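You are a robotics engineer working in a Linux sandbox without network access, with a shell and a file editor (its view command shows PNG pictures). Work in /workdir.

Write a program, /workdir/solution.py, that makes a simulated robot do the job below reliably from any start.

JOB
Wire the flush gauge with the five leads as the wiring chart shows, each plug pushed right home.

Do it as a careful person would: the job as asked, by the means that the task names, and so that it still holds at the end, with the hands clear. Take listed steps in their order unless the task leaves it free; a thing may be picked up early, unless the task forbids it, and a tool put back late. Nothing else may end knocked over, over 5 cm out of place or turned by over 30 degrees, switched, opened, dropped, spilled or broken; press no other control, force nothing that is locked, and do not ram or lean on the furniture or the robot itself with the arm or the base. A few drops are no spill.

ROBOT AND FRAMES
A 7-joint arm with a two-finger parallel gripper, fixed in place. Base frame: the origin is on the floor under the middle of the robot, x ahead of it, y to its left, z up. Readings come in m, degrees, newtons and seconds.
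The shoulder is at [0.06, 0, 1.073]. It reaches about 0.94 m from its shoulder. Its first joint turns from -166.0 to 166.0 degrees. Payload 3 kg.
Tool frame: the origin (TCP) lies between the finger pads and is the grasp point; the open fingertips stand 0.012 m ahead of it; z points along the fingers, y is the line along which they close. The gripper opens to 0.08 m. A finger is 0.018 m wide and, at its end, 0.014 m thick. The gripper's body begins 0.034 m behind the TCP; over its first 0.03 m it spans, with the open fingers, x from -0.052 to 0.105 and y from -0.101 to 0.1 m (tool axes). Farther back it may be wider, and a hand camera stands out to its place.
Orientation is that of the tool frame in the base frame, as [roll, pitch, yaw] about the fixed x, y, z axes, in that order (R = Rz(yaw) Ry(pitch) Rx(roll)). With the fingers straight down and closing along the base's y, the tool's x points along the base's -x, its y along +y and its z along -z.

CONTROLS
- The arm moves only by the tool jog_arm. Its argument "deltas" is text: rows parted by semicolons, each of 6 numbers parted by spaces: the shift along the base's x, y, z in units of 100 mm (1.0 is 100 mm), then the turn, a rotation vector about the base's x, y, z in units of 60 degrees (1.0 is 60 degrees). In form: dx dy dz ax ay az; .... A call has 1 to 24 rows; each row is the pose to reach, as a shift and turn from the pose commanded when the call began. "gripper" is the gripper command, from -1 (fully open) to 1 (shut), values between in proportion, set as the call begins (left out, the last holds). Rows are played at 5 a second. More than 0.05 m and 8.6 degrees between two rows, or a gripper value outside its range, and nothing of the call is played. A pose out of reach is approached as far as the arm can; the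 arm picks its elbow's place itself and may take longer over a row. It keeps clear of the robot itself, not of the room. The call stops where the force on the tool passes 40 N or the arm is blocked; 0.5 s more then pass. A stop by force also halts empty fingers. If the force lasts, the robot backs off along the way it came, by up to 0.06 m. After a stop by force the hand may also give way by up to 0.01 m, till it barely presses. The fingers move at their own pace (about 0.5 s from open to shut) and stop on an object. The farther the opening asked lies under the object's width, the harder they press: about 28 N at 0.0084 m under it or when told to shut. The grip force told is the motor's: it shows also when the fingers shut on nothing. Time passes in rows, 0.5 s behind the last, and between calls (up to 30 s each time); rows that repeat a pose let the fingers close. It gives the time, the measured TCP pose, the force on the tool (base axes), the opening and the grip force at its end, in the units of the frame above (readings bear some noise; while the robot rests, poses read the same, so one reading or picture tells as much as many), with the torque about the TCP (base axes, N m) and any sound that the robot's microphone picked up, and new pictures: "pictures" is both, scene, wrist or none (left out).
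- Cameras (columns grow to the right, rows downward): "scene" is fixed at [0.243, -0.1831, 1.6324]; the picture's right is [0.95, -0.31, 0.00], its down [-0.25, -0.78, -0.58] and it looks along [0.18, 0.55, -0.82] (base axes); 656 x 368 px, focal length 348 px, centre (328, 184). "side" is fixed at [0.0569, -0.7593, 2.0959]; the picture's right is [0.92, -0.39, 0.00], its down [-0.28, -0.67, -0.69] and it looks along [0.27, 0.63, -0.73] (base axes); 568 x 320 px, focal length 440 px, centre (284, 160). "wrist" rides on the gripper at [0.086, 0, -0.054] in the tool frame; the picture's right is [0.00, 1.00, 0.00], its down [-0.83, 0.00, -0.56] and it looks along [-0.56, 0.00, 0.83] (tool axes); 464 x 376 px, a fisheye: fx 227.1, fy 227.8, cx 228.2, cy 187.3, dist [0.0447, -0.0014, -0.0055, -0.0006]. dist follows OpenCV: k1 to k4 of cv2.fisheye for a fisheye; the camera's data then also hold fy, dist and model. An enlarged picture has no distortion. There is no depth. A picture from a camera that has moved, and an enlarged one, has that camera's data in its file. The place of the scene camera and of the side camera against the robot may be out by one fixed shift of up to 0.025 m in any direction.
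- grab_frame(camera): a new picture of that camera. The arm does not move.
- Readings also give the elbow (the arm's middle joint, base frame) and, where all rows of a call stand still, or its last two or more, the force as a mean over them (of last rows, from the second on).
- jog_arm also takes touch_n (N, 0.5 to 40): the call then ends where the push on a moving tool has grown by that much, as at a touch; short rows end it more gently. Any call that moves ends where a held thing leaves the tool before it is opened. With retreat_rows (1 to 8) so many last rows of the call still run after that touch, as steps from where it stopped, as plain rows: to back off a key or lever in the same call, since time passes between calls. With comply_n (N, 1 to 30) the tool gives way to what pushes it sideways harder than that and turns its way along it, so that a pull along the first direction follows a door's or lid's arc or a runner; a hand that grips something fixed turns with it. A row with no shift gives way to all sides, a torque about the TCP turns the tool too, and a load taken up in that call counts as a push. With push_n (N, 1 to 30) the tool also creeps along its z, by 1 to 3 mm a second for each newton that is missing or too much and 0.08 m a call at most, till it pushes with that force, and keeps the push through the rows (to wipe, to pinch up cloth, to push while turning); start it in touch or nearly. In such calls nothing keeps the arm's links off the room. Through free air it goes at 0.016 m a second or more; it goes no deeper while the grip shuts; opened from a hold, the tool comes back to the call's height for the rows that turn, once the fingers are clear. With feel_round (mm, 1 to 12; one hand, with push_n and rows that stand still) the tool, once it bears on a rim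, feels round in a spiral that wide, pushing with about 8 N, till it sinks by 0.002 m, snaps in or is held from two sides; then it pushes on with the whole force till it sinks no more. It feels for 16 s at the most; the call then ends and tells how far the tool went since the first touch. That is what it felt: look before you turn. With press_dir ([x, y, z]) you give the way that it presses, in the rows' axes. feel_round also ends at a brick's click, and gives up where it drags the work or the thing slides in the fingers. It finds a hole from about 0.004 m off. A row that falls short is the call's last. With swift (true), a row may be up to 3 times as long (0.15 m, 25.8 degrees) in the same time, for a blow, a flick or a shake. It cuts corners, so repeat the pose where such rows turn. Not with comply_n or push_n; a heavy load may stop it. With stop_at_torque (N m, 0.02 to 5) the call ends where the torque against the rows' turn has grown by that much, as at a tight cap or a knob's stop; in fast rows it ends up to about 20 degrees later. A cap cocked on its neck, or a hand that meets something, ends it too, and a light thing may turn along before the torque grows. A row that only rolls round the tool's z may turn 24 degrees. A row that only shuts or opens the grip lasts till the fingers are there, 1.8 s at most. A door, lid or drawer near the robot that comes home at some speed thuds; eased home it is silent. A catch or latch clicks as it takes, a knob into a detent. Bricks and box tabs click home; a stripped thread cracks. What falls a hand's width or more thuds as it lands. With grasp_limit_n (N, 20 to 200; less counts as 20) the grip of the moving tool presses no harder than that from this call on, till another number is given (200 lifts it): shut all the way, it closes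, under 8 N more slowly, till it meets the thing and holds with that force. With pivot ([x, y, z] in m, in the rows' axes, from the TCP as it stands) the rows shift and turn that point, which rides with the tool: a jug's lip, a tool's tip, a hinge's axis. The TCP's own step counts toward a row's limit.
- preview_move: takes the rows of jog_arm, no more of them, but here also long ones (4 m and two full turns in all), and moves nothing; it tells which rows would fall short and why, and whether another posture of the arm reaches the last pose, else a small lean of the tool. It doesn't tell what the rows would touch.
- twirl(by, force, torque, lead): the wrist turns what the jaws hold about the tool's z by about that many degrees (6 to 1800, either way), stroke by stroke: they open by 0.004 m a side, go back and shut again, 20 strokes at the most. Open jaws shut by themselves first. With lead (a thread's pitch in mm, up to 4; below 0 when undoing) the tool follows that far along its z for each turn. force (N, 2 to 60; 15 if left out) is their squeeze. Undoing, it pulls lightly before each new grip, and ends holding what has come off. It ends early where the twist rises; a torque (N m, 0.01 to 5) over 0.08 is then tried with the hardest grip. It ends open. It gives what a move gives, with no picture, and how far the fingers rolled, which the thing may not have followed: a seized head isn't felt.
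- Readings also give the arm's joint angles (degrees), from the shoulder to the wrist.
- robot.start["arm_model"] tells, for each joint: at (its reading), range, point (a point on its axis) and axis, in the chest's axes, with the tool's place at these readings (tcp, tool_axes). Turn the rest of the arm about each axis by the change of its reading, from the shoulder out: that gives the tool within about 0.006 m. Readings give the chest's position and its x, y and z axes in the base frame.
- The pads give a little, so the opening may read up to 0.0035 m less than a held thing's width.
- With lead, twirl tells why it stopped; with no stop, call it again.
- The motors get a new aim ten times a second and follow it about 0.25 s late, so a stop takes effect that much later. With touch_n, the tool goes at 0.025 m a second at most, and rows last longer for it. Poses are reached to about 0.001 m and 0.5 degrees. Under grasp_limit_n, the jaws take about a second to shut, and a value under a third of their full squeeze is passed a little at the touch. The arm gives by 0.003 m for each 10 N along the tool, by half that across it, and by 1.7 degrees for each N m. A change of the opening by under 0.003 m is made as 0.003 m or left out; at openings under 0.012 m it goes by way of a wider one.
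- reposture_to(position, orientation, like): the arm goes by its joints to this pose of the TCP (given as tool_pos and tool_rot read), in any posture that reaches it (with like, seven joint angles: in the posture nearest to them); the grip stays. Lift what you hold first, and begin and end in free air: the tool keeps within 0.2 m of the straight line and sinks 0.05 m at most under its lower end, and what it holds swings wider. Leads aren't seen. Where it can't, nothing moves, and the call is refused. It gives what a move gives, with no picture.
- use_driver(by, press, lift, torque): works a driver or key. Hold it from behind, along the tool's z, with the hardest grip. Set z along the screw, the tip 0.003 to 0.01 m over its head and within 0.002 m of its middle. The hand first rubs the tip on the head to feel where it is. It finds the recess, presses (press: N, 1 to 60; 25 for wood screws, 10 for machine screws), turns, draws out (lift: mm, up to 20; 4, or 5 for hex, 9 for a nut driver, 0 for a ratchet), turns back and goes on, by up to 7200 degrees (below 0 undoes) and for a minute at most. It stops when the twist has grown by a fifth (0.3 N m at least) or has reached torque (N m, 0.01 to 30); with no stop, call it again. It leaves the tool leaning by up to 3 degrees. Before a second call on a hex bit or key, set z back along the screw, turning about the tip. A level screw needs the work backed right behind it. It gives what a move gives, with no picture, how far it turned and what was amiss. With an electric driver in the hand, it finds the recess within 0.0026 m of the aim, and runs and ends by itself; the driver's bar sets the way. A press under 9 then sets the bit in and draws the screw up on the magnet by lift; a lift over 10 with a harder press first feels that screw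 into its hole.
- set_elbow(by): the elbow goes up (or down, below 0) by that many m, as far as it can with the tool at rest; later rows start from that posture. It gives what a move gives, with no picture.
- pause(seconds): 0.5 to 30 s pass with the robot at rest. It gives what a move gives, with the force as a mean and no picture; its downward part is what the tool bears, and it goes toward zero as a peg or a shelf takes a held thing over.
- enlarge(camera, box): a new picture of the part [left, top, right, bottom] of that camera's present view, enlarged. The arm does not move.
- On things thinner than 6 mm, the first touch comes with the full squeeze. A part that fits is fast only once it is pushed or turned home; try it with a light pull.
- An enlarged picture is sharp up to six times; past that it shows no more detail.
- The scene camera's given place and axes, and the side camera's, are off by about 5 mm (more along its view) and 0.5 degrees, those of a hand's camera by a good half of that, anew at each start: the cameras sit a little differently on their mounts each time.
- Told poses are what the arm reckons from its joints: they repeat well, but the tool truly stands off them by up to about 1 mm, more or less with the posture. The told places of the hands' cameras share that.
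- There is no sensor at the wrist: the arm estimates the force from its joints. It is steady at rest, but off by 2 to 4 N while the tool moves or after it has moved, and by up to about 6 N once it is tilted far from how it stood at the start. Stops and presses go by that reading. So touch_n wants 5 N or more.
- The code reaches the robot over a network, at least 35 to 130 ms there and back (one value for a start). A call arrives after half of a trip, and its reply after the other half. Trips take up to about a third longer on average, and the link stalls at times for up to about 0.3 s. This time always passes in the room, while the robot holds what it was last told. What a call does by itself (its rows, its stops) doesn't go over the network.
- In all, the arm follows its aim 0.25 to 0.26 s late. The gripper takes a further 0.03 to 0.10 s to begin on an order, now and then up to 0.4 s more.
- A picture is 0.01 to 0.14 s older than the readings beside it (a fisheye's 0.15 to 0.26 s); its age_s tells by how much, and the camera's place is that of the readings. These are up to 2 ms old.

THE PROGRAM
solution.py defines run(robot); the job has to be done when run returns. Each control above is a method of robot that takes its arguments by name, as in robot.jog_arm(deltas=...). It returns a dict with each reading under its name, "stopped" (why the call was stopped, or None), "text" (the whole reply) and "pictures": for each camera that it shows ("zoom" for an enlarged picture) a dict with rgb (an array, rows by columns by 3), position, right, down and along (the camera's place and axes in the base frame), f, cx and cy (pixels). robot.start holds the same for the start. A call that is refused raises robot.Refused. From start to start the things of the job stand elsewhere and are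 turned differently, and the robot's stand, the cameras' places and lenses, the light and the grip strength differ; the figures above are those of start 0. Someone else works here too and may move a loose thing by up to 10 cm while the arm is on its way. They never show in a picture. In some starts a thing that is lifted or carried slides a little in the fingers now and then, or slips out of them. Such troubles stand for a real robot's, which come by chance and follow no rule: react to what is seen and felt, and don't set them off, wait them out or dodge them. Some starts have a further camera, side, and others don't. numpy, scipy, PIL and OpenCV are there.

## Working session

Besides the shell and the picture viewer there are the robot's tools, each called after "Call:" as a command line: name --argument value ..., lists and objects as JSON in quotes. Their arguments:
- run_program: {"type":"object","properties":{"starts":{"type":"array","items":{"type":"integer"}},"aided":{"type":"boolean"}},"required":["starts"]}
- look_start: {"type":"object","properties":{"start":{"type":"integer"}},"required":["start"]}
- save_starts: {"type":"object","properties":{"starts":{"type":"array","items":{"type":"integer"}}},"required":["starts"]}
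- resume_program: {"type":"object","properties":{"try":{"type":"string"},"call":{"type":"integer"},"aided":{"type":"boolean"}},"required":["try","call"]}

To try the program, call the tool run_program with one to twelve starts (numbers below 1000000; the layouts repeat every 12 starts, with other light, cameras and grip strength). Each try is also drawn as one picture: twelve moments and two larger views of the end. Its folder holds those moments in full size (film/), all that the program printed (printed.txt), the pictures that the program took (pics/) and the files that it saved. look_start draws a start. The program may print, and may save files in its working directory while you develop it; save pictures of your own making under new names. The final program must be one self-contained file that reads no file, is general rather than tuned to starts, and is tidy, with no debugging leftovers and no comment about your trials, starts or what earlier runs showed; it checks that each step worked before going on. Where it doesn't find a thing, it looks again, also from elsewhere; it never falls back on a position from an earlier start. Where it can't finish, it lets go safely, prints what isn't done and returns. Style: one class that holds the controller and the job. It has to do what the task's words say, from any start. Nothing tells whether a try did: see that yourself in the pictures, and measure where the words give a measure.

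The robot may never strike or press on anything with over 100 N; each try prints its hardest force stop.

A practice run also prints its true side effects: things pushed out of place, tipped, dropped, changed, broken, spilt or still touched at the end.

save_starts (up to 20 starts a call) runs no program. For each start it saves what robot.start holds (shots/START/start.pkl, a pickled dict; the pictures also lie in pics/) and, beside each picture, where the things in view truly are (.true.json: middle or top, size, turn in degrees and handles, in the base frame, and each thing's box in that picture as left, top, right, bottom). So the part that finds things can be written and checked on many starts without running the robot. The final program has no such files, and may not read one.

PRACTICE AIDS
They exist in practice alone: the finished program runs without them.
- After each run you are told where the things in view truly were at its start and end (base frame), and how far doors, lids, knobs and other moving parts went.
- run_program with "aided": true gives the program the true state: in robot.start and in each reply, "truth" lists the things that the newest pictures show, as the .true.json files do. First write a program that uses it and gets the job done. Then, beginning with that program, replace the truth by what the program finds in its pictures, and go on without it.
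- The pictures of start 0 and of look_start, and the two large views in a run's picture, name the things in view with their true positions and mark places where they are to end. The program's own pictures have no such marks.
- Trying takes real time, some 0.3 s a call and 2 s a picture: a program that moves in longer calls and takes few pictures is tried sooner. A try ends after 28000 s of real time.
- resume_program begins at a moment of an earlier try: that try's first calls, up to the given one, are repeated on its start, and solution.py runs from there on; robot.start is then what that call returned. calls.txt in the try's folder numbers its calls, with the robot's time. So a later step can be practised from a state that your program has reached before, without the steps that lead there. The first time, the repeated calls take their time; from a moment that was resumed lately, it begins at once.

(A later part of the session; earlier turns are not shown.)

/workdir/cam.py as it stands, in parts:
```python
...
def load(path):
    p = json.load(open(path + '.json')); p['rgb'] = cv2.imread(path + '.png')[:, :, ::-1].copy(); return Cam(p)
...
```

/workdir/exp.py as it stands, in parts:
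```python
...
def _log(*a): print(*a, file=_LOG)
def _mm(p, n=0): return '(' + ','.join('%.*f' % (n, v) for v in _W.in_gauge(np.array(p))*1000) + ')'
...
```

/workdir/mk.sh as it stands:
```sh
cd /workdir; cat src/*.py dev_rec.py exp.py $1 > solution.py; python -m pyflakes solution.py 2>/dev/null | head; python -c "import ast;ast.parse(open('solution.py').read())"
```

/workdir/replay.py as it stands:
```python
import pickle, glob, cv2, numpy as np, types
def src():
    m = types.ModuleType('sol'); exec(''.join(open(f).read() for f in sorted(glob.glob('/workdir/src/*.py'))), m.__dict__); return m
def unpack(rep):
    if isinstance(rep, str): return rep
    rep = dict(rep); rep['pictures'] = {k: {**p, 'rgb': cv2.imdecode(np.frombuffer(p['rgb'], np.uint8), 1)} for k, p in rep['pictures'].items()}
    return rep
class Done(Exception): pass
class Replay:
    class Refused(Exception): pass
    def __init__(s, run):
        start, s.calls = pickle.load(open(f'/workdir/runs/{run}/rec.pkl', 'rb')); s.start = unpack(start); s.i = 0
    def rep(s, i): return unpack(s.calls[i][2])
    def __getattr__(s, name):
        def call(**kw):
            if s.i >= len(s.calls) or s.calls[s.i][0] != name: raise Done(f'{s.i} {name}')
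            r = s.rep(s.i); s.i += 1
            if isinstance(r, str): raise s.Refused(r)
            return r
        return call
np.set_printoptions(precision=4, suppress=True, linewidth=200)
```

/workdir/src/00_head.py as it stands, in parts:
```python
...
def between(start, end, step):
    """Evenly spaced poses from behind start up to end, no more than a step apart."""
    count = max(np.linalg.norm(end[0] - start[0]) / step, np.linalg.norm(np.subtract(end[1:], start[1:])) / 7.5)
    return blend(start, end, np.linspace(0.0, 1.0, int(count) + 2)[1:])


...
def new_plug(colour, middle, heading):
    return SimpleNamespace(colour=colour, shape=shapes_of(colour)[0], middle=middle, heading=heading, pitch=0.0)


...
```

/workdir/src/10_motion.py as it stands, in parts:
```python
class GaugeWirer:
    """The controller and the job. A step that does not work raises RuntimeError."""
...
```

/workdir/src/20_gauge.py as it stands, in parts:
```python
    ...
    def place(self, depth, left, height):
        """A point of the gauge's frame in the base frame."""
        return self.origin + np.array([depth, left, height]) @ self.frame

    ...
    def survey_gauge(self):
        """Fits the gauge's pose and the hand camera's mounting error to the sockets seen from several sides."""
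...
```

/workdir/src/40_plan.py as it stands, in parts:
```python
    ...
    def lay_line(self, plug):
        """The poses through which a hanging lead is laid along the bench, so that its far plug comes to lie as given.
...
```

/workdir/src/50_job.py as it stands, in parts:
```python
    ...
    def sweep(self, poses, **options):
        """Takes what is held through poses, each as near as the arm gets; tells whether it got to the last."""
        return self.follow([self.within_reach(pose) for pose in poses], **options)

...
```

View /workdir/runs/041_start310/film.png

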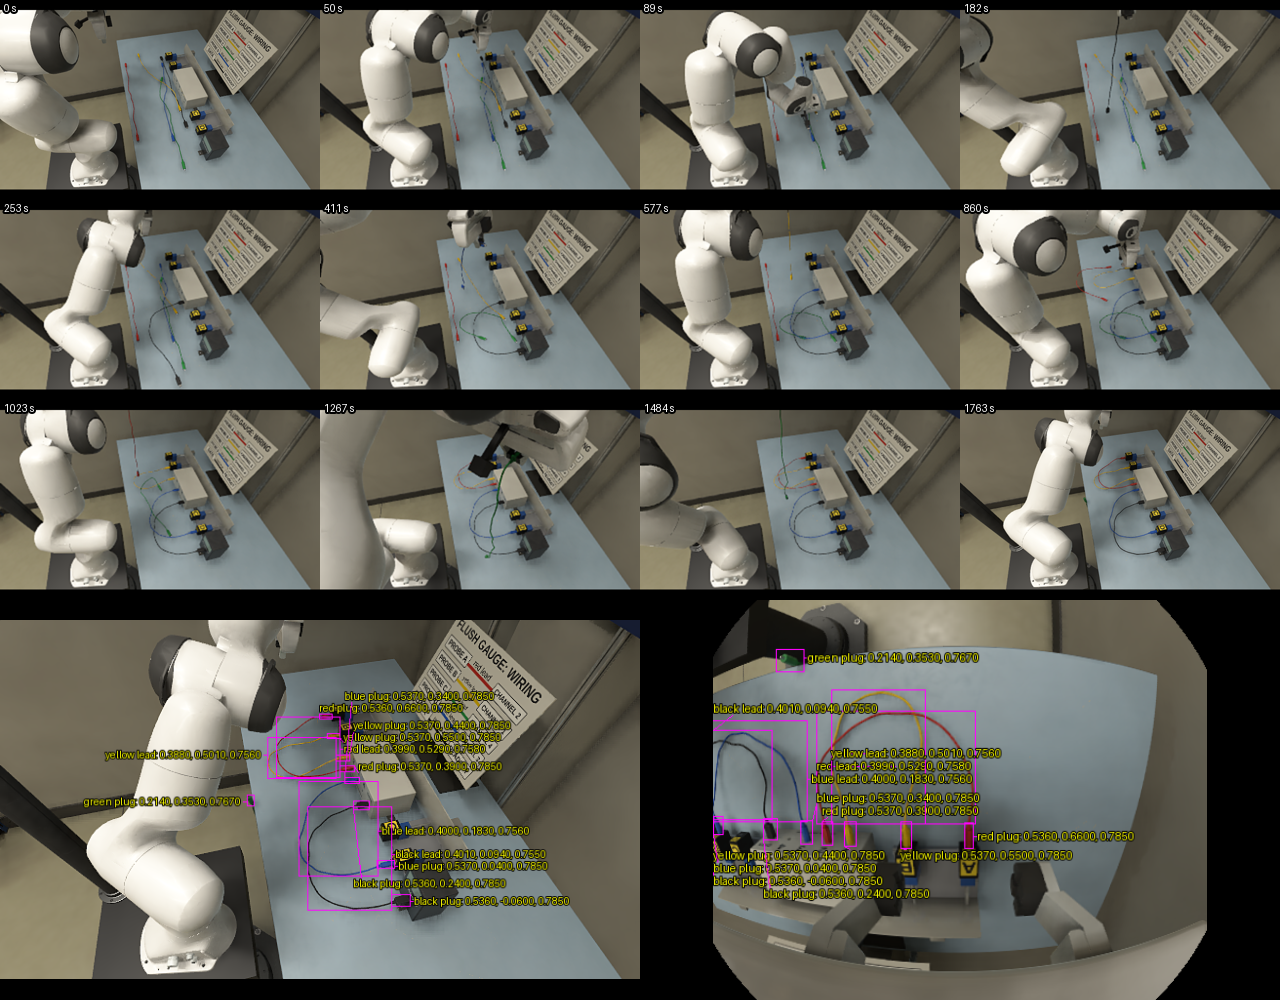

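```bash
cd /workdir; cat t_m.py; cat dv.py; ls runs/041_start310/ runs/041_start310/film; sed -n 520,545p runs/041_start310/calls.txt | cut -c1-200
```

```text
"""photo maps at the first scan from each RUN:CALL on"""
from dv import *
import sys
m=src(); ims=[]
for a in sys.argv[1:]:
    run,_,calls=a.partition(':')
    for call in calls.split(','):
        call=min(c for c in scans(run) if c>=int(call))
        R,w=state(m,run); set_plugged(m,w,plugged_at(run,call)); w.find_plugs=(lambda *a:[]) if 0 else w.find_plugs
        offline_scan(m,R,w,scan_calls(R,call)); im=draw_map(m,w,photo=True); cv2.putText(im,'%s %d'%(run,call),(5,25),0,0.9,(255,255,255),2); ims.append(im)
grid(ims,2 if len(ims)>1 else 1,'v/a.png',0.62 if len(ims)>1 else 1.2)
from replay import *; from grid import grid
import re
COL={'red':(0,0,255),'yellow':(0,220,255),'green':(0,170,0),'blue':(255,80,0),'black':(40,40,40)}
def xy(m,w,p): return tuple(int(x) for x in m.cells(w.in_gauge(p))[::-1])
def draw_map(m,w,grasp=None,photo=False,traces=True,rest=None):
    g=w.map_grid(); im=np.full(g.shape,225,np.uint8); im[w.heights()>0]=170
    if photo:
        lefts=w.in_gauge(g[0])[:,1]; st=np.array([w.in_gauge(v.origin)[1] for v in w.views]); k=abs(lefts[:,None]-st).argmin(1)
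        for j,v in enumerate(w.views):
            if (k==j).any(): im[:,k==j]=np.nan_to_num(m.rectify(v,g[:,k==j]))[...,::-1].clip(0,255)
    else:
        for c,mask in w.cords.items(): im[mask]=COL[c]
    for p in w.loose:
        a,b=[xy(m,w,p.middle+s*m.ahead(p.heading)) for s in (0,0.04)]
        cv2.arrowedLine(im,a,b,(255,0,255),1); cv2.circle(im,a,3,(255,255,255),1)
    if rest is not None:
        a,b=[xy(m,w,rest.middle+s*m.ahead(rest.heading)) for s in (-0.03,0.03)]; cv2.arrowedLine(im,a,b,(0,128,255),3)
    for pose,col in ((grasp and grasp.pose,(255,255,0)),):
        if pose is not None:
            pts=w.hand(pose,grasp.opening); im[m.cells(pts[pts[:,2]<0.075])]=col
    return im[60:480,100:1300].copy()
def truth_plugs(rep):
    return [(t['name'].split()[0],np.array(t['centre']),(t['yaw']+270)%360-180,t['tilt']) for t in rep.get('truth',[]) if 'plug' in t['name']]
def state(m,run):
    R=Replay(run); w=m.GaugeWirer(R); import os
    l=[l for f in ('log.txt','printed.txt') if os.path.exists(f'/workdir/runs/{run}/{f}') for l in open(f'/workdir/runs/{run}/{f}') if l.startswith('STATE')][0]
    v=[float(x) for x in re.findall(r'-?\d+\.?\d*(?:e-?\d+)?',l)]
    w.set_frame(np.array(v[:3])-[0,0,0.045],v[3]); w.camera_error=np.array(v[4:10])
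    w.wiring={'red': (0.32, 0.05), 'yellow': (0.21, 0.1), 'green': (-0.21, -0.05), 'blue': (-0.3, 0.0), 'black': (-0.1, -0.4)}
    return R,w
def scan_calls(R,start):
    """the four map zooms from call start on"""
    out=[]
    for i in range(start,len(R.calls)):
        n,kw,_=R.calls[i]
        if n=='enlarge' and kw['box'][2]-kw['box'][0]>200: out.append(i)
        if len(out)==4: return out
def offline_scan(m,R,w,idx,offset=0.0):
    it=iter(idx); w.views=[]
    def pose_at(i):
        while 'tool_pos' not in R.calls[i][2]: i-=1
        w.note(R.calls[i][2])
    pose_at(idx[0])
    def zoom(*a):
        i=next(it); pose_at(i); v=w.as_view(R.rep(i)['pictures']['zoom']); w.views.append(v); return v
    w.move=w.fly=lambda *a,**k: True; w.settle=lambda *a: None; w.zoom=zoom; w.in_doubt=False
    w.scan(offset)
def fg(w,g): return '<%s h%.0f l%.0f o%.0f ->%s r%.0f>'%((w.in_gauge(g.pose[0])*1000).round(),g.pose[1],g.pose[2],g.opening*1000,getattr(g,'socket',None),getattr(g,'roll',0))
def plugged_at(run,call):
    out={}
    for l in open(f'/workdir/runs/{run}/log.txt'):
        g=re.match(r'PLUGGED #(\d+) (.*)',l)
        if g and int(g.group(1))<=call: out=eval(g.group(2))
    return out
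def scans(run):
    return [int(g.group(1)) for l in open(f'/workdir/runs/{run}/log.txt') for g in [re.match(r'#(\d+)-\d+ t\d+ cpu\S+ scan',l)] if g]
def set_plugged(m,w,table):
    for left,(colour,position,heading,lean,roll,width,opening) in table.items():
        plug=m.new_plug(colour,None,w.facing)
        w.plugged[left]=m.changed(plug,middle=w.place(-plug.shape[0],left,0.045),grasp=m.SimpleNamespace(pose=(np.array(position),heading,lean,roll),width=width,opening=opening,socket=left,roll=roll))
def at_scan(m,run,call,offset=0.0):
    R,w=state(m,run); set_plugged(m,w,plugged_at(run,call)); offline_scan(m,R,w,scan_calls(R,call),offset); return R,w
def gap(m,w,pose,opening):
    pts=w.hand(pose,opening); best=(9999,)
    for lo,hi in np.array(w.fixed_boxes()):
        d=np.linalg.norm(np.maximum(np.maximum(lo-pts,pts-hi),0),axis=1); k=d.argmin()
        if d[k]*1000<best[0]: best=(round(float(d[k])*1000,1),(m.hand_points(round(opening,3))[k]*1000).round(),(pts[k]*1000).round())
    return best
runs/041_start310/:
calls.txt
film
film.png
log.txt
pics
printed.txt
rec.pkl
solution.py

runs/041_start310/film:
00_0s.png
01_50s.png
02_89s.png
03_182s.png
04_253s.png
05_411s.png
06_577s.png
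07_860s.png
08_1023s.png
09_1267s.png
10_1484s.png
11_1763s.png
520 1222.7 s jog_arm
521 1225.4 s jog_arm
522 1227.8 s jog_arm
523 1229.3 s jog_arm
524 1230.7 s jog_arm
525 1255.9 s jog_arm
526 1261.3 s jog_arm
527 1266.8 s jog_arm
528 1272.2 s jog_arm
529 1277.5 s jog_arm
530 1283.0 s jog_arm
531 1288.4 s jog_arm
532 1290.9 s jog_arm
533 1295.5 s jog_arm
534 1296.8 s jog_arm
535 1300.9 s jog_arm
536 1304.2 s jog_arm
537 1305.0 s jog_arm
538 1306.8 s jog_arm
539 1307.8 s jog_arm
540 1309.7 s jog_arm
541 1311.4 s jog_arm
542 1316.2 s reposture_to
543 1317.7 s pause
544 1317.8 s enlarge
545 1320.3 s jog_arm
```

```bash
cd /workdir; grep -v "^PLUGGED" runs/041_start300/log.txt | grep -v " choice $\|side_view h\| push 0.00[5-9]\|sight\|drag_goal" | sed 's/stopped in row [0-9]*: the force on the tool changed by as much as was asked.*along as the tool got/TOUCH/' | cut -c1-230 | tail -n +4 | head -150
```

```text
#29-41 t60 cpu4.7 scan bla(-131,-326,-105) bla(-23,257,80) blu(-106,148,85) blu(-42,-434,-85) gre(-104,-430,-90) gre(-18,151,80) red(-288,254,85) red(-308,-339,-95) yel(-233,333,90) yel(-226,-263,-90) plugged 0
#41 t60 CHOICE drag green <G(-105,-364,12) h90 l0 o18 ->None r0>
   ! #46 (-104.6,-364.1,13.3) h90 l0 F[-0.6, 2.2, 2.0] w0.018 TOUCH  
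#44-50 t84 cpu0.0 take None at (-104.9,-363.8,14.3) F[0.1, 1.3, 0.5] w0.0027
#55-68 t112 cpu3.5 scan bla(-133,-327,-100) bla(-23,257,80) blu(-105,148,85) blu(-42,-434,-70) gre(-163,-434,-95) gre(-19,138,85) red(-289,254,90) red(-308,-339,-95) yel(-233,333,90) yel(-226,-262,-90) plugged 0
#68 t112 CHOICE connect black <G(-132,-320,17) h-100 l0 o28 ->-0.1 r0>
#79-83 t150 cpu0.0 take None at (-132.1,-320.5,17.2) F[-0.7, 0.4, -2.8] w0.0182
#83-92 t214 cpu1.0 draw_out landing (-130,-550,7)
   ! #94 (-31.0,-100.5,55.0) h0 l1 F[-4.3, 2.0, -1.1] w0.0182 TOUCH  
   ! #95 (-23.8,-100.8,55.5) h0 l0 F[-20.1, -0.4, 1.1] w0.0182  snap 
#94-97 t228 cpu0.0 insert True at (-23.9,-100.8,55.3) F[-3.0, 1.1, -2.5] w0.0182
#100-113 t251 cpu2.9 scan bla(-129,-540,-100) blu(-105,146,85) blu(-41,-441,-75) gre(-210,-445,-90) gre(-42,118,70) red(-289,254,90) red(-308,-339,-95) yel(-233,333,90) yel(-226,-261,-90) plugged 1
#113 t251 CHOICE connect black <G(-127,-528,17) h-100 l28 o28 ->-0.4 r0>
#124-128 t285 cpu0.0 take None at (-127.4,-528.3,16.7) F[-0.2, -0.2, 1.1] w0.0182
   ! #131 (-37.5,-400.3,54.7) h0 l29 F[-0.8, 3.2, 0.8] w0.0182 TOUCH  
   ! #132 (-28.0,-400.7,56.2) h-0 l27 F[-2.3, 0.5, -1.4] w0.0182 stopped in row 5: it sank and bears again, or is held from two sides; the commanded pose is now the measured one snap 
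#131-133 t302 cpu0.0 insert True at (-28.0,-400.7,56.2) F[-2.3, 0.5, -1.4] w0.0182
#136-149 t325 cpu2.9 scan blu(-105,146,85) blu(-41,-441,-75) gre(-211,-443,-90) gre(-42,119,70) red(-288,254,85) red(-308,-339,-95) yel(-233,333,90) yel(-226,-264,-90) plugged 2
#149 t325 CHOICE drag green <G(-80,38,12) h30 l0 o30 ->None r0>
   ! #154 (-80.1,38.3,13.2) h30 l0 F[-2.3, 0.9, 1.0] w0.0302 TOUCH  
#152-158 t346 cpu0.0 take None at (-80.0,38.3,14.4) F[-1.3, 1.7, -0.7] w0.003
#164-177 t380 cpu2.5 scan blu(-197,183,80) blu(-84,-384,-70) gre(-168,170,20) gre(-197,-348,-95) red(-289,253,90) red(-308,-339,-95) yel(-233,333,90) yel(-226,-261,-90) plugged 2
#177 t380 CHOICE drag blue <G(-117,-307,12) h120 l0 o19 ->None r0>
   ! #182 (-117.1,-307.1,13.3) h120 l0 F[-0.9, 2.3, 1.9] w0.019 TOUCH  
#180-186 t404 cpu0.0 take None at (-117.0,-307.1,14.1) F[0.1, 0.9, 2.1] w0.003
#192-205 t436 cpu2.9 scan blu(-199,234,120) blu(-129,-267,-55) gre(-161,225,50) gre(-197,-347,-90) red(-289,253,90) red(-308,-339,-95) yel(-232,333,90) yel(-230,-255,-75) plugged 2
#205 t436 CHOICE connect green <G(-161,225,16) h50 l14 o23 ->-0.05 r0>
#205-216 aim TROUBLE the green plug cannot be taken as it lies | at (-161.3,224.7,65.7) w0.023
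#216-218 t462 cpu0.0 put_away None
#218-231 t478 cpu2.7 scan blu(-199,234,120) blu(-128,-267,-50) gre(-161,224,50) gre(-197,-349,-90) red(-289,254,90) red(-308,-341,-95) yel(-230,-253,-75) yel(-232,334,90) plugged 2
#231 t478 CHOICE connect blue <G(-197,231,16) h120 l14 o23 ->-0.3 r0>
#242-246 t509 cpu0.0 take None at (-198.7,231.7,15.7) F[0.5, 1.0, 0.2] w0.014
   ! #247 (-161.3,107.2,645.5) h117 l15 F[0.4, -1.2, -0.5] w0.014  thud 
#246-255 t572 cpu0.3 draw_out landing (-170,20,7)
   ! #258 (-18.3,-300.6,52.9) h-0 l14 F[-20.1, -1.7, 3.7] w0.014  snap 
#257-260 t585 cpu0.0 insert True at (-18.4,-300.5,52.8) F[-5.8, -2.5, -0.2] w0.014
#263-276 t606 cpu2.3 scan blu(-164,40,85) gre(-105,235,60) gre(-200,-340,-85) red(-288,254,85) red(-308,-339,-95) yel(-232,334,90) yel(-230,-255,-75) plugged 3
#276 t606 CHOICE connect blue <G(-165,28,17) h85 l0 o23 ->0.0 r0>
#287-291 t631 cpu0.0 take None at (-165.0,29.5,17.0) F[-2.1, 1.1, 0.3] w0.0135
   ! #294 (-27.1,-0.3,53.9) h0 l-1 F[-19.4, -2.2, 3.2] w0.0135  snap 
#293-296 t645 cpu0.0 insert True at (-27.1,-0.3,53.7) F[-6.9, -1.0, 0.2] w0.0135
#299-312 t667 cpu2.2 scan gre(-200,-340,-85) gre(-105,235,60) red(-289,253,90) red(-308,-339,-95) yel(-232,333,90) yel(-230,-255,-75) plugged 4
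#312 t667 CHOICE connect yellow <G(-232,330,16) h90 l14 o23 ->0.21 r0>
#323-327 t695 cpu0.0 take None at (-233.2,330.5,15.5) F[-1.6, 2.1, -1.2] w0.0138
#327-335 t754 cpu0.2 draw_out landing (-140,-200,7)
   ! #337 (-27.8,209.7,53.0) h-0 l14 F[-1.5, 0.9, 0.7] w0.0138 TOUCH  
   ! #338 (-19.0,209.4,53.0) h0 l13 F[-10.0, -3.7, -0.8] w0.0138  snap 
#337-340 t767 cpu0.0 insert True at (-19.0,209.4,53.0) F[-3.3, -1.3, -2.3] w0.0138
#343-356 t788 cpu2.5 scan gre(-200,-339,-85) gre(-104,235,55) red(-288,254,85) red(-308,-339,-95) yel(-138,-203,-85) plugged 5
#356 t788 CHOICE connect yellow <G(-138,-200,16) h-85 l14 o23 ->0.1 r0>
#367-371 t818 cpu0.0 take None at (-138.8,-200.4,16.0) F[-1.2, 1.4, -0.3] w0.0138
   ! #374 (-26.6,99.4,53.2) h0 l13 F[-2.4, 0.0, -1.2] w0.0138 TOUCH  
   ! #375 (-19.2,99.5,53.5) h-0 l12 F[-16.1, -7.2, 4.4] w0.014  snap 
#374-377 t834 cpu0.0 insert True at (-19.2,99.4,53.4) F[-4.6, -4.7, 1.5] w0.014
#380-393 t859 cpu2.5 scan gre(-200,-340,-85) gre(-104,236,55) red(-289,254,90) red(-308,-339,-95) plugged 6
#393 t859 CHOICE connect red <G(-289,242,16) h90 l21 o23 ->0.32 r12>
#404-408 t887 cpu0.0 take None at (-290.3,242.1,16.7) F[-0.9, -0.8, 0.7] w0.014
#408-415 t940 cpu0.2 draw_out landing (-220,-10,7)
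   ! #418 (-32.1,318.5,51.3) h-0 l20 F[-2.4, 2.7, 0.4] w0.014 stopped in row 5: it sank and bears again, or is held from two sides; the commanded pose is now the measured one  
   ! #420 (-27.2,318.3,53.9) h-0 l16 F[-5.8, -3.0, -0.3] w0.014 TOUCH snap 
#420-421 t958 cpu0.0 push 0.0045
#417-421 t958 cpu0.0 insert True at (-27.2,318.3,53.9) F[-5.8, -3.0, -0.3] w0.014
#424-437 t979 cpu2.0 scan gre(-200,-340,-85) gre(-104,235,55) red(-232,-72,-95) plugged 7
#437 t979 CHOICE connect red <G(-232,-69,16) h265 l14 o23 ->0.05 r0>
#448-452 t1007 cpu0.0 take None at (-232.4,-69.9,16.2) F[0.6, 1.7, 1.7] w0.014
   ! #456 (-29.4,50.1,54.4) h-0 l13 F[1.6, -0.1, -0.8] w0.014 TOUCH  
   ! #459 (-19.1,49.3,54.0) h-0 l18 F[-22.9, 5.0, 3.8] w0.014  snap 
#456-461 t1046 cpu0.0 insert True at (-19.1,49.2,53.8) F[-7.2, 9.3, 0.5] w0.014
#464-477 t1069 cpu2.7 scan gre(-200,-340,-85) gre(-104,236,55) plugged 8
#477 t1069 CHOICE drag green <G(-133,188,12) h60 l0 o19 ->None r0>
   ! #482 (-133.4,188.1,13.2) h60 l0 F[-0.6, 1.9, 0.4] w0.02 TOUCH  
#480-486 t1087 cpu0.0 take None at (-133.3,188.5,14.4) F[0.0, 2.7, -1.3] w0.0027
   ! #487 (-218.3,231.0,33.1) h60 l0 F[2.2, 0.3, -2.9] w0.0027 TOUCH  
   ! #491 (-219.4,230.7,219.2) h60 l0 F[-0.2, 0.5, -0.7] w0.0278  pop, thud 
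#494-495 t1103 cpu0.2 gap 0.32 nan
#491-512 t1116 cpu3.7 scan gre(-202,-301,-95) gre(-190,280,60) plugged 8 SUSPECTS {0.32: np.float64(0.0)}
#512 t1116 CHOICE replug red <G(-29,318,54) h-0 l21 o23 ->0.32 r12>
#515-519 t1130 cpu0.0 take None at (-28.6,317.5,54.5) F[-1.1, 0.4, 1.5] w0.0
#512-519 replug TROUBLE the red plug has come out | at (-28.6,317.5,54.5) w0.0
#519-521 t1133 cpu0.0 put_away None
#521-541 t1150 cpu3.4 scan gre(-203,-302,-95) gre(-190,280,60) plugged 7
#541 t1150 CHOICE replug red <G(-20,50,54) h-0 l13 o23 ->0.05 r0>
#544-548 t1162 cpu0.0 take None at (-19.2,49.4,53.8) F[-0.5, -1.9, 1.7] w0.0138
   ! #548 (-47.4,50.3,53.6) h-0 l13 F[1.2, 1.9, -1.5] w0.0138  pop 
#548-549 t1166 cpu0.0 pull_out None
#549-557 t1222 cpu1.7 draw_out landing (-140,-300,7)
   ! #560 (-18.7,49.6,53.5) h0 l12 F[-19.0, -5.1, 3.7] w0.014  snap 
#559-562 t1236 cpu0.0 insert True at (-18.7,49.6,53.4) F[-6.6, -2.9, 1.2] w0.014
#565-578 t1258 cpu1.6 scan gre(-202,-301,-95) gre(-191,279,65) red(-172,-273,-85) plugged 7
#578 t1258 CHOICE replug red <G(-19,50,54) h-0 l13 o23 ->0.05 r0>
#581-585 t1270 cpu0.0 take None at (-19.6,50.0,54.2) F[-1.3, 0.7, -0.7] w0.014
   ! #585 (-47.1,50.1,53.5) h-0 l12 F[2.2, -0.4, -2.1] w0.014  pop 
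#585-586 t1274 cpu0.0 pull_out None
#586-594 t1331 cpu1.3 draw_out landing (-140,-160,7)
   ! #597 (-19.3,49.6,54.5) h-0 l12 F[-18.8, -5.4, 4.5] w0.014  snap 
#596-599 t1344 cpu0.0 insert True at (-19.4,49.5,54.4) F[-5.7, -0.3, 1.6] w0.014
#602-615 t1366 cpu1.9 scan gre(-203,-301,-95) gre(-191,279,65) red(-156,-114,-85) plugged 7
#615 t1366 CHOICE drag red <G(-158,-60,12) h90 l0 o19 ->None r0>
   ! #620 (-158.3,-60.1,13.3) h90 l-0 F[0.9, -0.1, 0.8] w0.019 TOUCH  
#618-624 t1381 cpu0.0 take None at (-157.9,-60.1,14.2) F[-1.2, 0.1, -0.8] w0.0
#615-624 drag TROUBLE the fingers do not hold what they should | at (-157.9,-60.1,14.2) w0.0
#624-626 t1384 cpu0.0 put_away None
#626-639 t1401 cpu1.8 scan gre(-203,-303,-95) gre(-191,279,65) red(-156,-116,-85) plugged 7
#639 t1401 CHOICE drag red <G(-133,21,12) h135 l0 o26 ->None r0>
   ! #644 (-132.8,21.5,16.9) h135 l-0 F[-0.1, 2.2, 2.3] w0.026 TOUCH  
#642-648 take TROUBLE something is in the way of the fingers | at (-132.7,21.3,18.3) w0.026
#648-650 t1420 cpu0.0 put_away None
#650-663 t1439 cpu1.6 scan gre(-203,-303,-95) gre(-191,279,65) red(-154,-122,-80) plugged 7
#663 t1439 CHOICE drag red <G(-156,52,12) h60 l0 o25 ->None r0>
   ! #668 (-155.8,51.7,13.3) h60 l0 F[-0.4, 1.2, 0.6] w0.025 TOUCH  
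#666-672 t1456 cpu0.0 take None at (-155.9,51.7,14.3) F[-0.5, 0.8, -0.4] w0.0027
#678-691 t1487 cpu2.1 scan gre(-203,-302,-95) gre(-191,278,65) red(-168,-12,-65) plugged 7
#691 t1487 CHOICE drag red <G(-104,34,12) h15 l0 o18 ->None r0>
   ! #696 (-102.9,34.5,17.4) h15 l0 F[-0.9, 0.3, 0.8] w0.0187 TOUCH  
#694-698 take TROUBLE something is in the way of the fingers | at (-103.4,33.8,17.8) w0.0187
#698-700 t1504 cpu0.0 put_away None
#700-713 t1521 cpu2.5 scan gre(-203,-303,-95) gre(-191,279,65) red(-168,-31,-65) plugged 7
#713 t1521 CHOICE drag red <G(-136,48,12) h150 l0 o20 ->None r0>
#716-725 t1540 cpu0.0 take None at (-136.5,47.8,14.2) F[0.6, 1.8, -0.7] w0.0
#713-725 drag TROUBLE the fingers do not hold what they should | at (-136.5,47.8,14.2) w0.0
#725-727 t1543 cpu0.0 put_away None
#727-740 t1564 cpu2.8 scan gre(-203,-303,-95) gre(-191,279,65) red(-168,-32,-65) plugged 7
#740 t1564 CHOICE replug red <G(-20,50,54) h-0 l12 o23 ->0.05 r0>
#743-749 t1580 cpu0.0 take None at (-20.2,50.0,55.8) F[-1.1, -0.4, 1.7] w0.0138
   ! #749 (-47.2,50.4,55.7) h-0 l12 F[2.3, -1.0, -0.4] w0.0135  pop 
#749-750 t1584 cpu0.0 pull_out None
#750-758 t1639 cpu1.5 draw_out landing (-140,-240,7)
   ! #760 (-26.8,49.6,55.0) h0 l12 F[-2.9, 1.6, -1.6] w0.0135 TOUCH  
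   ! #761 (-24.0,49.9,55.2) h-0 l11 F[-0.7, -1.4, 0.5] w0.0135 TOUCH  
#761-762 t1652 cpu0.0 push 0.0028
   ! #763 (-18.7,49.6,57.1) h0 l7 F[-19.0, -5.4, 5.2] w0.0135  snap 
#760-765 t1657 cpu0.0 insert True at (-18.8,49.6,56.9) F[-4.0, -1.1, 1.4] w0.0135
#768-781 t1678 cpu1.6 scan gre(-203,-302,-95) gre(-191,279,65) red(-185,-235,-85) plugged 7
#781 t1678 CHOICE replug red <G(-20,50,56) h-0 l12 o23 ->0.05 r0>
#784-788 t1690 cpu0.0 take None at (-19.6,50.2,55.7) F[-0.9, -1.4, -0.5] w0.0138
   ! #788 (-48.1,50.2,55.6) h-0 l12 F[3.0, -1.5, -1.1] w0.0138  pop 
#788-789 t1693 cpu0.0 pull_out None
#789-797 t1749 cpu1.2 draw_out landing (-220,-190,7)
   ! #800 (-19.7,49.7,54.9) h0 l11 F[-19.5, -5.5, 5.7] w0.0138  snap 
#799-802 t1763 cpu0.0 insert True at (-19.7,49.6,54.8) F[-8.7, -2.7, 2.2] w0.0138
#805-818 t1784 cpu2.6 scan gre(-203,-302,-90) gre(-191,279,65) red(-224,-113,-75) plugged 7
#818 t1784 CHOICE drag red <G(-251,-34,12) h120 l0 o20 ->None r0>
#821-828 t1801 cpu0.0 take None at (-250.7,-33.9,13.3) F[0.6, 1.5, -0.1] w0.0027
#834-847 t1833 cpu2.7 scan gre(-203,-302,-90) gre(-192,278,65) red(-232,-9,-45) plugged 7
#847 t1833 CHOICE connect red <G(-240,-1,16) h-45 l21 o23 ->0.32 r12>
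   ! REFUSED reposture_to it found no way there; nothing moved
#860-864 t1859 cpu0.0 take None at (-239.7,-0.5,16.1) F[-1.1, 0.5, 3.1] w0.014
   ! #867 (-37.1,318.2,53.5) h-0 l20 F[-2.1, 0.6, -0.7] w0.014 TOUCH  
   ! #868 (-28.7,317.9,53.9) h-0 l19 F[-2.6, -2.0, -0.3] w0.014 stopped in row 5: it sank and bears again, or is held from two sides; the commanded pose is now the measured one snap 
#867-869 t1875 cpu0.0 insert True at (-28.7,317.9,53.9) F[-2.6, -2.0, -0.3] w0.014
```

```bash
cd /workdir; python t_m.py 041_start310:181,354,389,495,540,577,623
```

```text
(no output)
```

View /workdir/v/a.png

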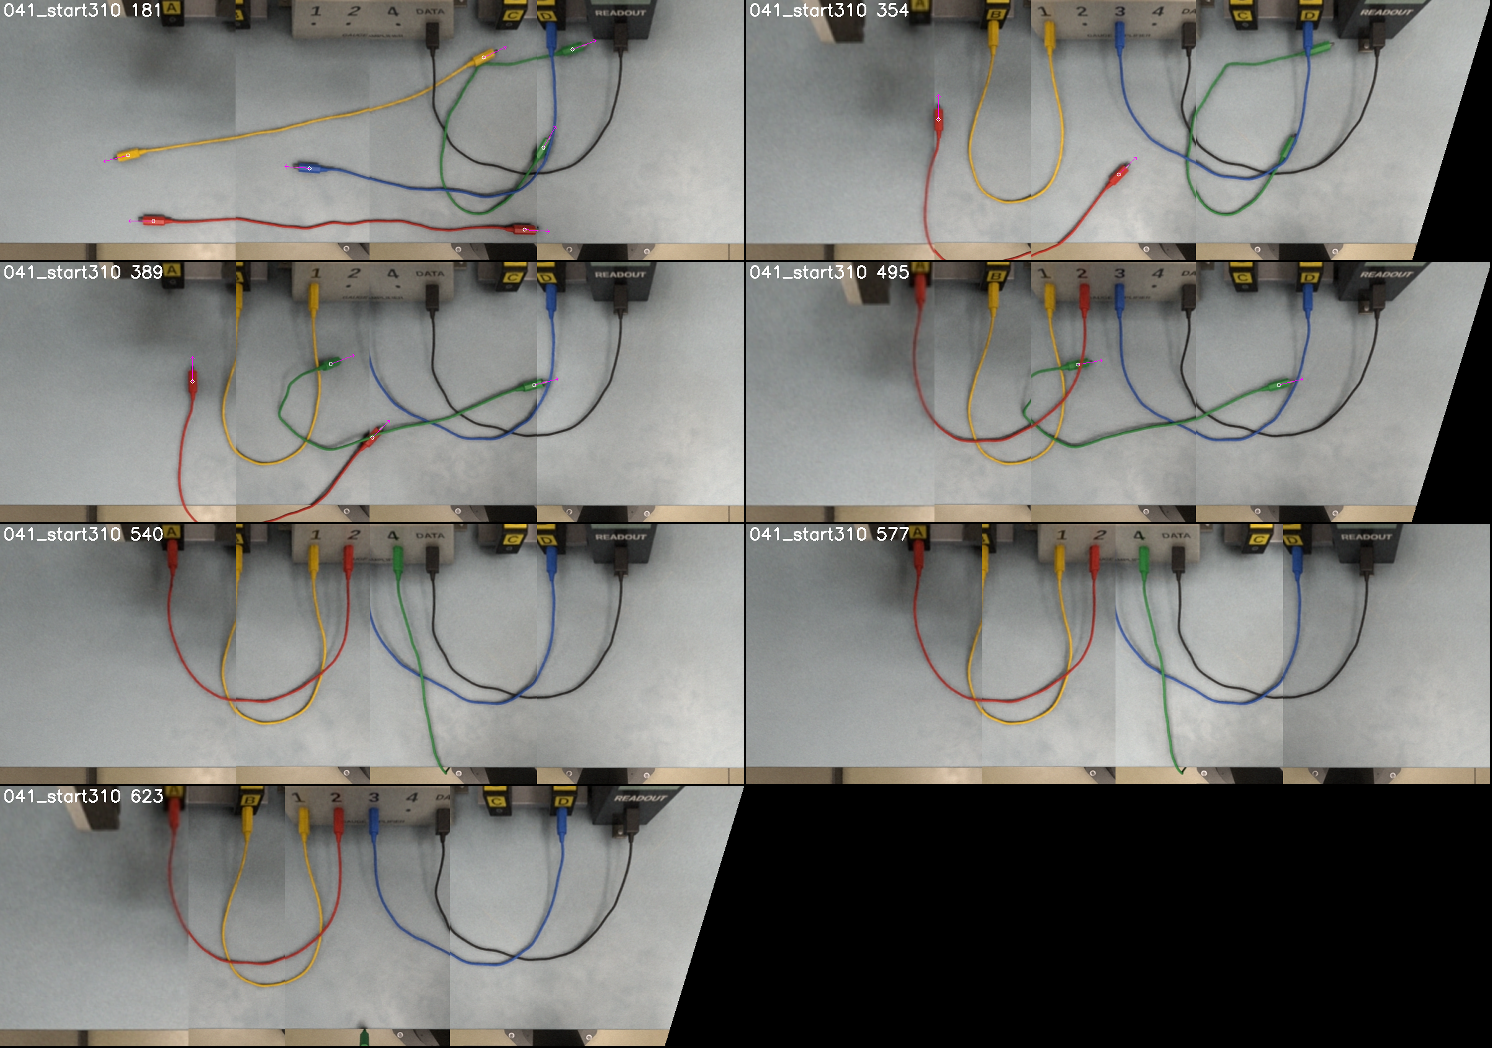

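```bash
cd /workdir; cat t_q.py; python t_q.py 041_start310 522 536; python t_q.py 041_start310 560 572; python - <<'EOF'
import cv2,numpy as np
a=[cv2.imread('/workdir/runs/041_start310/film/'+n) for n in ('09_1267s.png','10_1484s.png')]
print(a[0].shape)
cv2.imwrite('/workdir/v/a.png',cv2.resize(np.hstack(a),None,fx=1.2,fy=1.2))
EOF
```

```text
from dv import *; import sys
m=src(); R,w=state(m,sys.argv[1])
for i in range(int(sys.argv[2]),int(sys.argv[3])):
    n,k,r=R.calls[i]
    if isinstance(r,str): print(i,n,r); continue
    if 'tool_pos' not in r: print(i,n); continue
    w.note(r); print(i,n[:5],'t%.0f'%r['clock'],(w.in_gauge(w.position)*1000).round(1),'h%.0f l%.0f r%.0f'%(w.heading,w.lean,w.roll),'F',r['wrist_force'],'w',r['gripper_width'],[int(q) for q in r['joint angles']],r.get('heard') or '',(r['stopped'] or '')[:45],[l[45:150] for l in r['text'].split('\n') if 'reach' in l][:1] or '')
522 jog_a t1229 [-140.8 -246.8   14.9] h-75 l7 r0 F [0.3, -0.9, 0.2] w 0.014 [34, 20, -18, 158, -15, 1, 107]   
523 jog_a t1231 [-141.2 -246.8   40.1] h-75 l7 r0 F [0.1, -0.7, -0.5] w 0.014 [41, 15, -23, 160, -8, 5, 101]   
524 jog_a t1256 [-159.5 -246.9  644.3] h-75 l14 r0 F [-0.5, 0.5, -2.0] w 0.014 [44, -29, -11, 100, -20, 112, 102]   
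525 jog_a t1261 [-138.6 -318.6  645. ] h-20 l14 r-0 F [-0.4, 1.5, 0.9] w 0.014 [58, -43, -25, 107, -29, 103, 48]   
526 jog_a t1267 [-155.4 -398.   644.7] h35 l14 r0 F [1.0, 2.9, 0.8] w 0.014 [72, -60, -32, 106, -34, 110, -1]   
527 jog_a t1272 [-160.1 -470.8  645.2] h91 l14 r0 F [1.2, 0.2, -0.4] w 0.014 [88, -68, -35, 90, -38, 131, -52]   
528 jog_a t1278 [-160.4 -470.7  580.1] h90 l14 r-0 F [0.9, -0.3, 0.7] w 0.014 [85, -78, -36, 104, -40, 126, -49]   
529 jog_a t1283 [-159.9 -234.   500.5] h90 l14 r-0 F [0.1, -1.1, -0.6] w 0.014 [94, -73, -42, 129, -37, 99, -27]   
530 jog_a t1288 [-160.2  -62.1  344.3] h90 l14 r-0 F [-0.1, -0.2, 0.7] w 0.014 [110, -61, -62, 141, -48, 69, -14]   
531 jog_a t1291 [-160.4  -41.   270.4] h90 l14 r0 F [-0.4, 0.4, 1.1] w 0.014 [115, -57, -73, 144, -55, 58, -11]   
532 jog_a t1296 [-56.6 -49.7  66.9] h0 l6 r0 F [-0.4, 0.2, 2.1] w 0.014 [152, -44, -122, 129, -70, 40, 81]   
533 jog_a t1297 [-56.4 -50.6  53.3] h0 l7 r-0 F [0.1, 0.0, 1.7] w 0.014 [152, -48, -122, 128, -75, 42, 84]   
534 jog_a t1301 [-35.1 -49.5  52.7] h0 l6 r0 F [-6.2, -0.8, 1.0] w 0.014 [152, -50, -122, 124, -74, 44, 80]   
535 jog_a t1304 [-27.6 -49.5  52.9] h0 l6 r-0 F [-18.8, -4.4, 3.4] w 0.014 [152, -50, -122, 123, -73, 44, 79] snap  
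560 jog_a t1347 [-57.2 -50.2  52.3] h0 l7 r0 F [1.2, 0.5, 0.9] w 0.014 [27, 25, 4, 134, -20, 15, 50] pop  
561 jog_a t1348 [-56.4 -50.8  77.5] h0 l7 r0 F [0.8, 0.2, 1.3] w 0.014 [26, 21, 5, 135, -18, 18, 48]   
562 jog_a t1372 [-160.   -50.1  644.6] h-0 l14 r0 F [-0.2, 0.9, -1.0] w 0.014 [30, -21, 11, 97, -5, 93, 40]   
563 jog_a t1378 [-153.5 -254.1  645.2] h45 l14 r-0 F [-0.3, 1.4, 0.8] w 0.014 [40, -39, -16, 109, -6, 94, -20]   
564 jog_a t1383 [-219.9 -470.9  644.4] h90 l14 r0 F [-1.0, 1.5, 0.6] w 0.014 [50, -53, -35, 100, -17, 119, -74]   
565 jog_a t1388 [-219.6 -470.9  580.4] h90 l14 r0 F [-1.2, 0.8, 2.3] w 0.014 [47, -60, -36, 114, -20, 113, -74]   
566 jog_a t1394 [-190.1 -228.6  501.2] h90 l14 r-0 F [0.1, -0.4, 1.8] w 0.014 [54, -52, -26, 135, -9, 85, -54]   
567 jog_a t1399 [-220.2  -61.8  343.6] h90 l14 r-0 F [-0.5, -0.7, 0.4] w 0.014 [62, -35, -19, 152, -2, 51, -43]   
568 jog_a t1402 [-220.6  -40.9  270.2] h90 l14 r0 F [-0.7, -0.6, 1.3] w 0.014 [65, -26, -20, 157, 1, 37, -45]   
569 jog_a t1406 [-56.3 -50.1  67.9] h0 l7 r-0 F [0.9, 0.1, 2.2] w 0.014 [53, 24, -17, 135, 9, 16, 28]   
570 jog_a t1408 [-56.7 -49.7  52.9] h-0 l6 r-0 F [0.3, 0.7, 2.7] w 0.014 [51, 26, -15, 134, 11, 15, 27]   
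571 jog_a t1412 [-35.3 -49.9  51.7] h-0 l7 r0 F [-6.6, 0.2, 1.2] w 0.014 [49, 28, -14, 131, 11, 15, 26]   
(400, 640, 3)
```

View /workdir/v/a.png

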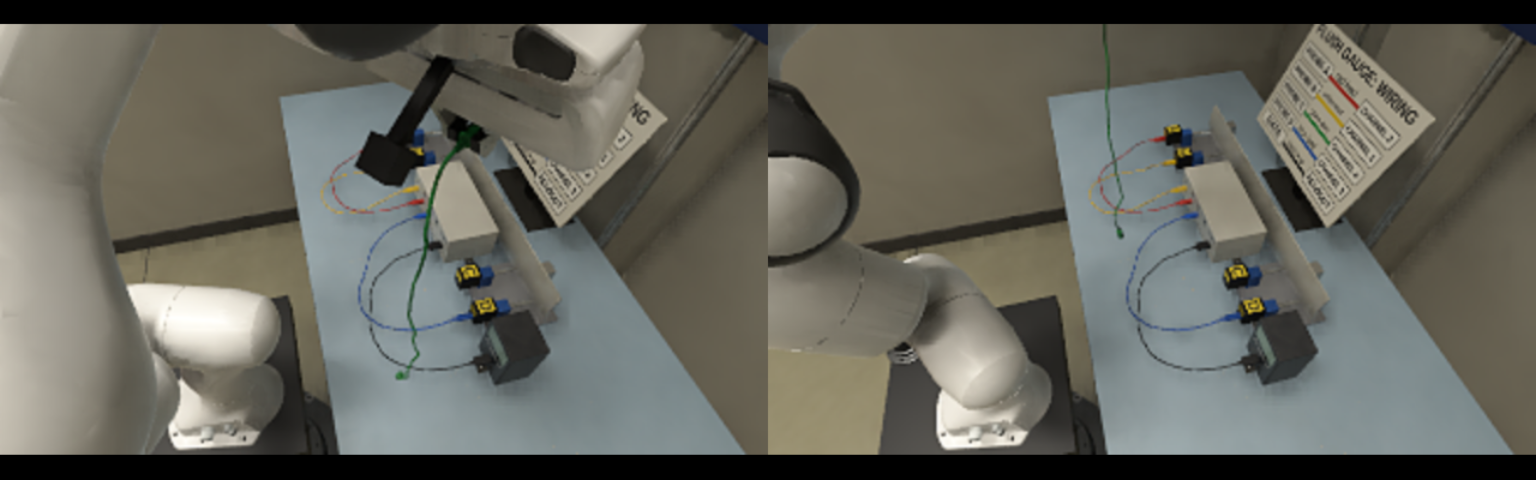

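```bash
cd /workdir; cat > mk_rep.py <<'EOF'
"""solution that repeats recorded calls i..j of a run, split in short pieces, with scene pictures"""
import sys,pickle
run,i,j=sys.argv[1],int(sys.argv[2]),int(sys.argv[3])
s,calls=pickle.load(open(f'runs/{run}/rec.pkl','rb'))
L=[(n,k) for n,k,_ in calls[i:j]]
open('solution.py','w').write('''
CALLS=%r
def run(robot):
    def show(r):
        print(r.get('clock'), r.get('tool_pos'), [(t['name'],t['centre']) for t in r.get('truth',[]) if 'green' in t['name']])
    print(robot.start['tool_pos'], robot.start['gripper_width'])
    show(robot.grab_frame(camera='scene'))
    for n,k in CALLS:
        if n=='jog_arm': k={**k,'pictures':'scene'}
        show(getattr(robot,n)(**k))
'''%L)
EOF
python mk_rep.py 041_start310 528 534
```

```text
(no output)
```

Call:
resume_program --try "041_start310" --call 528 --aided true

```text
start 310: the program ran to its end; ended at 1297 s after 7 calls; force stops 0; side effects: fg green lead a is still touched; picture: runs/042_start310/film.png
truly, at the start (base frame, m): red lead middle [0.252, 0.394, 0.743]; red plug middle [0.259, 0.69, 0.747], turned -1.0 degrees; red plug middle [0.246, 0.098, 0.747], turned 179.0 degrees; yellow lead middle [0.452, 0.502, 0.748]; yellow plug middle [0.371, 0.781, 0.747], turned -177.0 degrees; yellow plug middle [0.525, 0.225, 0.747], turned -2.0 degrees; green lead middle [0.448, 0.197, 0.743]; green plug middle [0.481, 0.484, 0.747], turned -23.0 degrees; green plug middle [0.439, -0.098, 0.747], turned 175.0 degrees; blue lead middle [0.47, 0.34, 0.743]; blue plug middle [0.525, 0.629, 0.747], turned -6.0 degrees; blue plug middle [0.43, 0.049, 0.747], turned 178.0 degrees; black lead middle [0.532, 0.408, 0.743]; black plug middle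 [0.537, 0.704, 0.746], turned 1.0 degrees; black plug middle [0.525, 0.113, 0.746], turned 179.0 degrees
truly, at the end (base frame, m): red lead middle [0.399, 0.529, 0.758]; red plug middle [0.536, 0.66, 0.785], turned -88.0 degrees; red plug middle [0.537, 0.39, 0.785], turned -91.0 degrees; yellow lead middle [0.388, 0.501, 0.756]; yellow plug middle [0.537, 0.55, 0.785], turned -90.0 degrees; yellow plug middle [0.537, 0.44, 0.785], turned -92.0 degrees; green lead middle [0.276, 0.224, 0.696]; green plug middle [0.508, 0.29, 0.785], turned 93.0 degrees; blue lead middle [0.4, 0.181, 0.756]; blue plug middle [0.537, 0.34, 0.785], turned -90.0 degrees; blue plug middle [0.537, 0.04, 0.785], turned -90.0 degrees; black lead middle [0.401, 0.094, 0.755]; black plug middle [0.536, -0.06, 0.785], turned -90.0 degrees; black plug middle [0.536, 0.24, 0.785], turned -90.0 degrees; wiring chart middle [0.877, 0.37, 0.946], turned -91.0 degrees
[0.3941, -0.1306, 1.3836] 0.014
None None [('green lead', [0.41, -0.179, 1.126]), ('green plug', [0.394, -0.12, 1.379]), ('green plug', [0.41, -0.174, 0.84])]
1277.7 [0.3939, -0.1305, 1.3182] [('green lead', [0.402, -0.185, 1.061]), ('green plug', [0.394, -0.12, 1.313]), ('green plug', [0.391, -0.187, 0.774])]
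1283.1 [0.3936, 0.106, 1.2391] [('green lead', [0.418, 0.016, 0.991]), ('green plug', [0.394, 0.117, 1.234]), ('green plug', [0.399, -0.082, 0.756])]
1288.6 [0.3933, 0.2781, 1.083] [('green lead', [0.327, 0.17, 0.863]), ('green plug', [0.394, 0.289, 1.078]), ('green plug', [0.213, 0.157, 0.655])]
1291.1 [0.3931, 0.2997, 1.0084] [('green lead', [0.333, 0.172, 0.818]), ('green plug', [0.394, 0.31, 1.003]), ('green plug', [0.214, 0.153, 0.654])]
1295.8 [0.4974, 0.2907, 0.8053] [('green lead', [0.274, 0.234, 0.7]), ('green plug', [0.509, 0.29, 0.799]), ('green plug', [0.186, 0.237, 0.476])]
1297.0 [0.4969, 0.2907, 0.7917] [('green lead', [0.275, 0.225, 0.695]), ('green plug', [0.508, 0.29, 0.785]), ('green plug', [0.193, 0.188, 0.472])]
```

```bash
cd /workdir; cat mkres.py; cat x_lay.py | head -60
```

```text
"""python mkres.py RUN CALL SECONDS [extra.py]: builds solution.py for resume_program"""
from dv import *; import sys,os
run,call,secs=sys.argv[1],int(sys.argv[2]),float(sys.argv[3]); R=Replay(run)
v=[float(x) for x in [l for l in open(f'runs/{run}/log.txt') if l.startswith('STATE')][0].split()[1:]]
i=call-1
while 'clock' not in R.calls[i][2]: i-=1
res=dict(state=v,plugged=plugged_at(run,call),start={'arm_model':{'point':[list(map(float,p)) for p in R.start['arm_model']['point']]},'chest position':list(map(float,R.start['chest position']))})
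os.system('sh mk.sh '+' '.join(sys.argv[4:]))
open('solution.py','a').write('\n_RESUME = %r\n_CAP = %f\n'%(res,R.calls[i][2]['clock']+secs)); print(res['plugged'])
print([l for l in open(f'runs/{run}/calls.txt')][call-2:call+1])
def _x_tell(self, tag=''):
    r=self.robot.grab_frame(camera='scene'); T=r['truth']
    _log('X',tag,_mm(self.position),' '.join(t['name'].split()[1][0]+_mm(t['centre'])+('y%.0f t%.0f'%(t['yaw'],t['tilt']) if 'plug' in t['name'] else '') for t in T if t['name'][:3]=='red' and np.linalg.norm(t['centre']-self.position)>0.03))
def _x_work(self):
    global _W; _W = self
    self.survey_gauge()
    for k,(d,l) in enumerate(((-0.16,-0.39),(-0.2,-0.45),(-0.16,-0.1),(-0.2,-0.39),(-0.16,-0.2),(-0.16,-0.48))):
        line=self.lay_line(new_plug('red',self.place(d,l,0.007),-90.0))
        self.glide(line[0]); _x_tell(self,'aim %s %s'%(d,l))
        for i in range(2): self.settle(0.5); _x_tell(self,'wait')
        self.sweep(between(*line[:2], 0.004) + line[1:2] * 5); _x_tell(self,'down')
        arc = [pose for leg in zip(line[1:], line[2:]) for pose in between(*leg, 0.012)]
        n=6 if k==0 else 100
        for i in range(0,len(arc),n):
            self.sweep(arc[i:i+n]); _x_tell(self)
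        self.move((self.place(-0.16,self.in_gauge(self.position)[1],LIFT),*self.pose()[1:]),0.012)
GaugeWirer.work=_x_work
GaugeWirer.let_go=lambda *a,**k: None
```

```bash
cd /workdir; cat > x_lay2.py <<'EOF'
def _x_tell(self, tag='', colour='green'):
    r=self.robot.grab_frame(camera='scene'); T=r['truth']
    _log('X',tag,_mm(self.position),' '.join(t['name'].split()[1][0]+_mm(t['centre'])+('y%.0f t%.0f'%(t['yaw'],t['tilt']) if 'plug' in t['name'] else '') for t in T if t['name'].startswith(colour) and np.linalg.norm(t['centre']-self.position)>0.03))
def _x_work(self):
    global _W; _W = self
    self.survey_gauge()
    for k,(d,l) in enumerate(((-0.16,-0.49),)):
        line=self.lay_line(new_plug('green',self.place(d,l,0.007),-90.0))
        _x_tell(self,'aim %s %s'%(d,l))
        self.sweep(between(*line[:2], 0.004) + line[1:2] * 5); _x_tell(self,'down')
        arc = [pose for leg in zip(line[1:], line[2:]) for pose in between(*leg, 0.012)]
        n=4
        for i in range(0,len(arc),n):
            self.sweep(arc[i:i+n]); _x_tell(self)
GaugeWirer.work=_x_work
GaugeWirer.let_go=lambda *a,**k: None
EOF
python mkres.py 041_start310 528 600 x_lay2.py | tail -1
```

```text
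['527 1266.8 s jog_arm\n', '528 1272.2 s jog_arm\n', '529 1277.5 s jog_arm\n']
```

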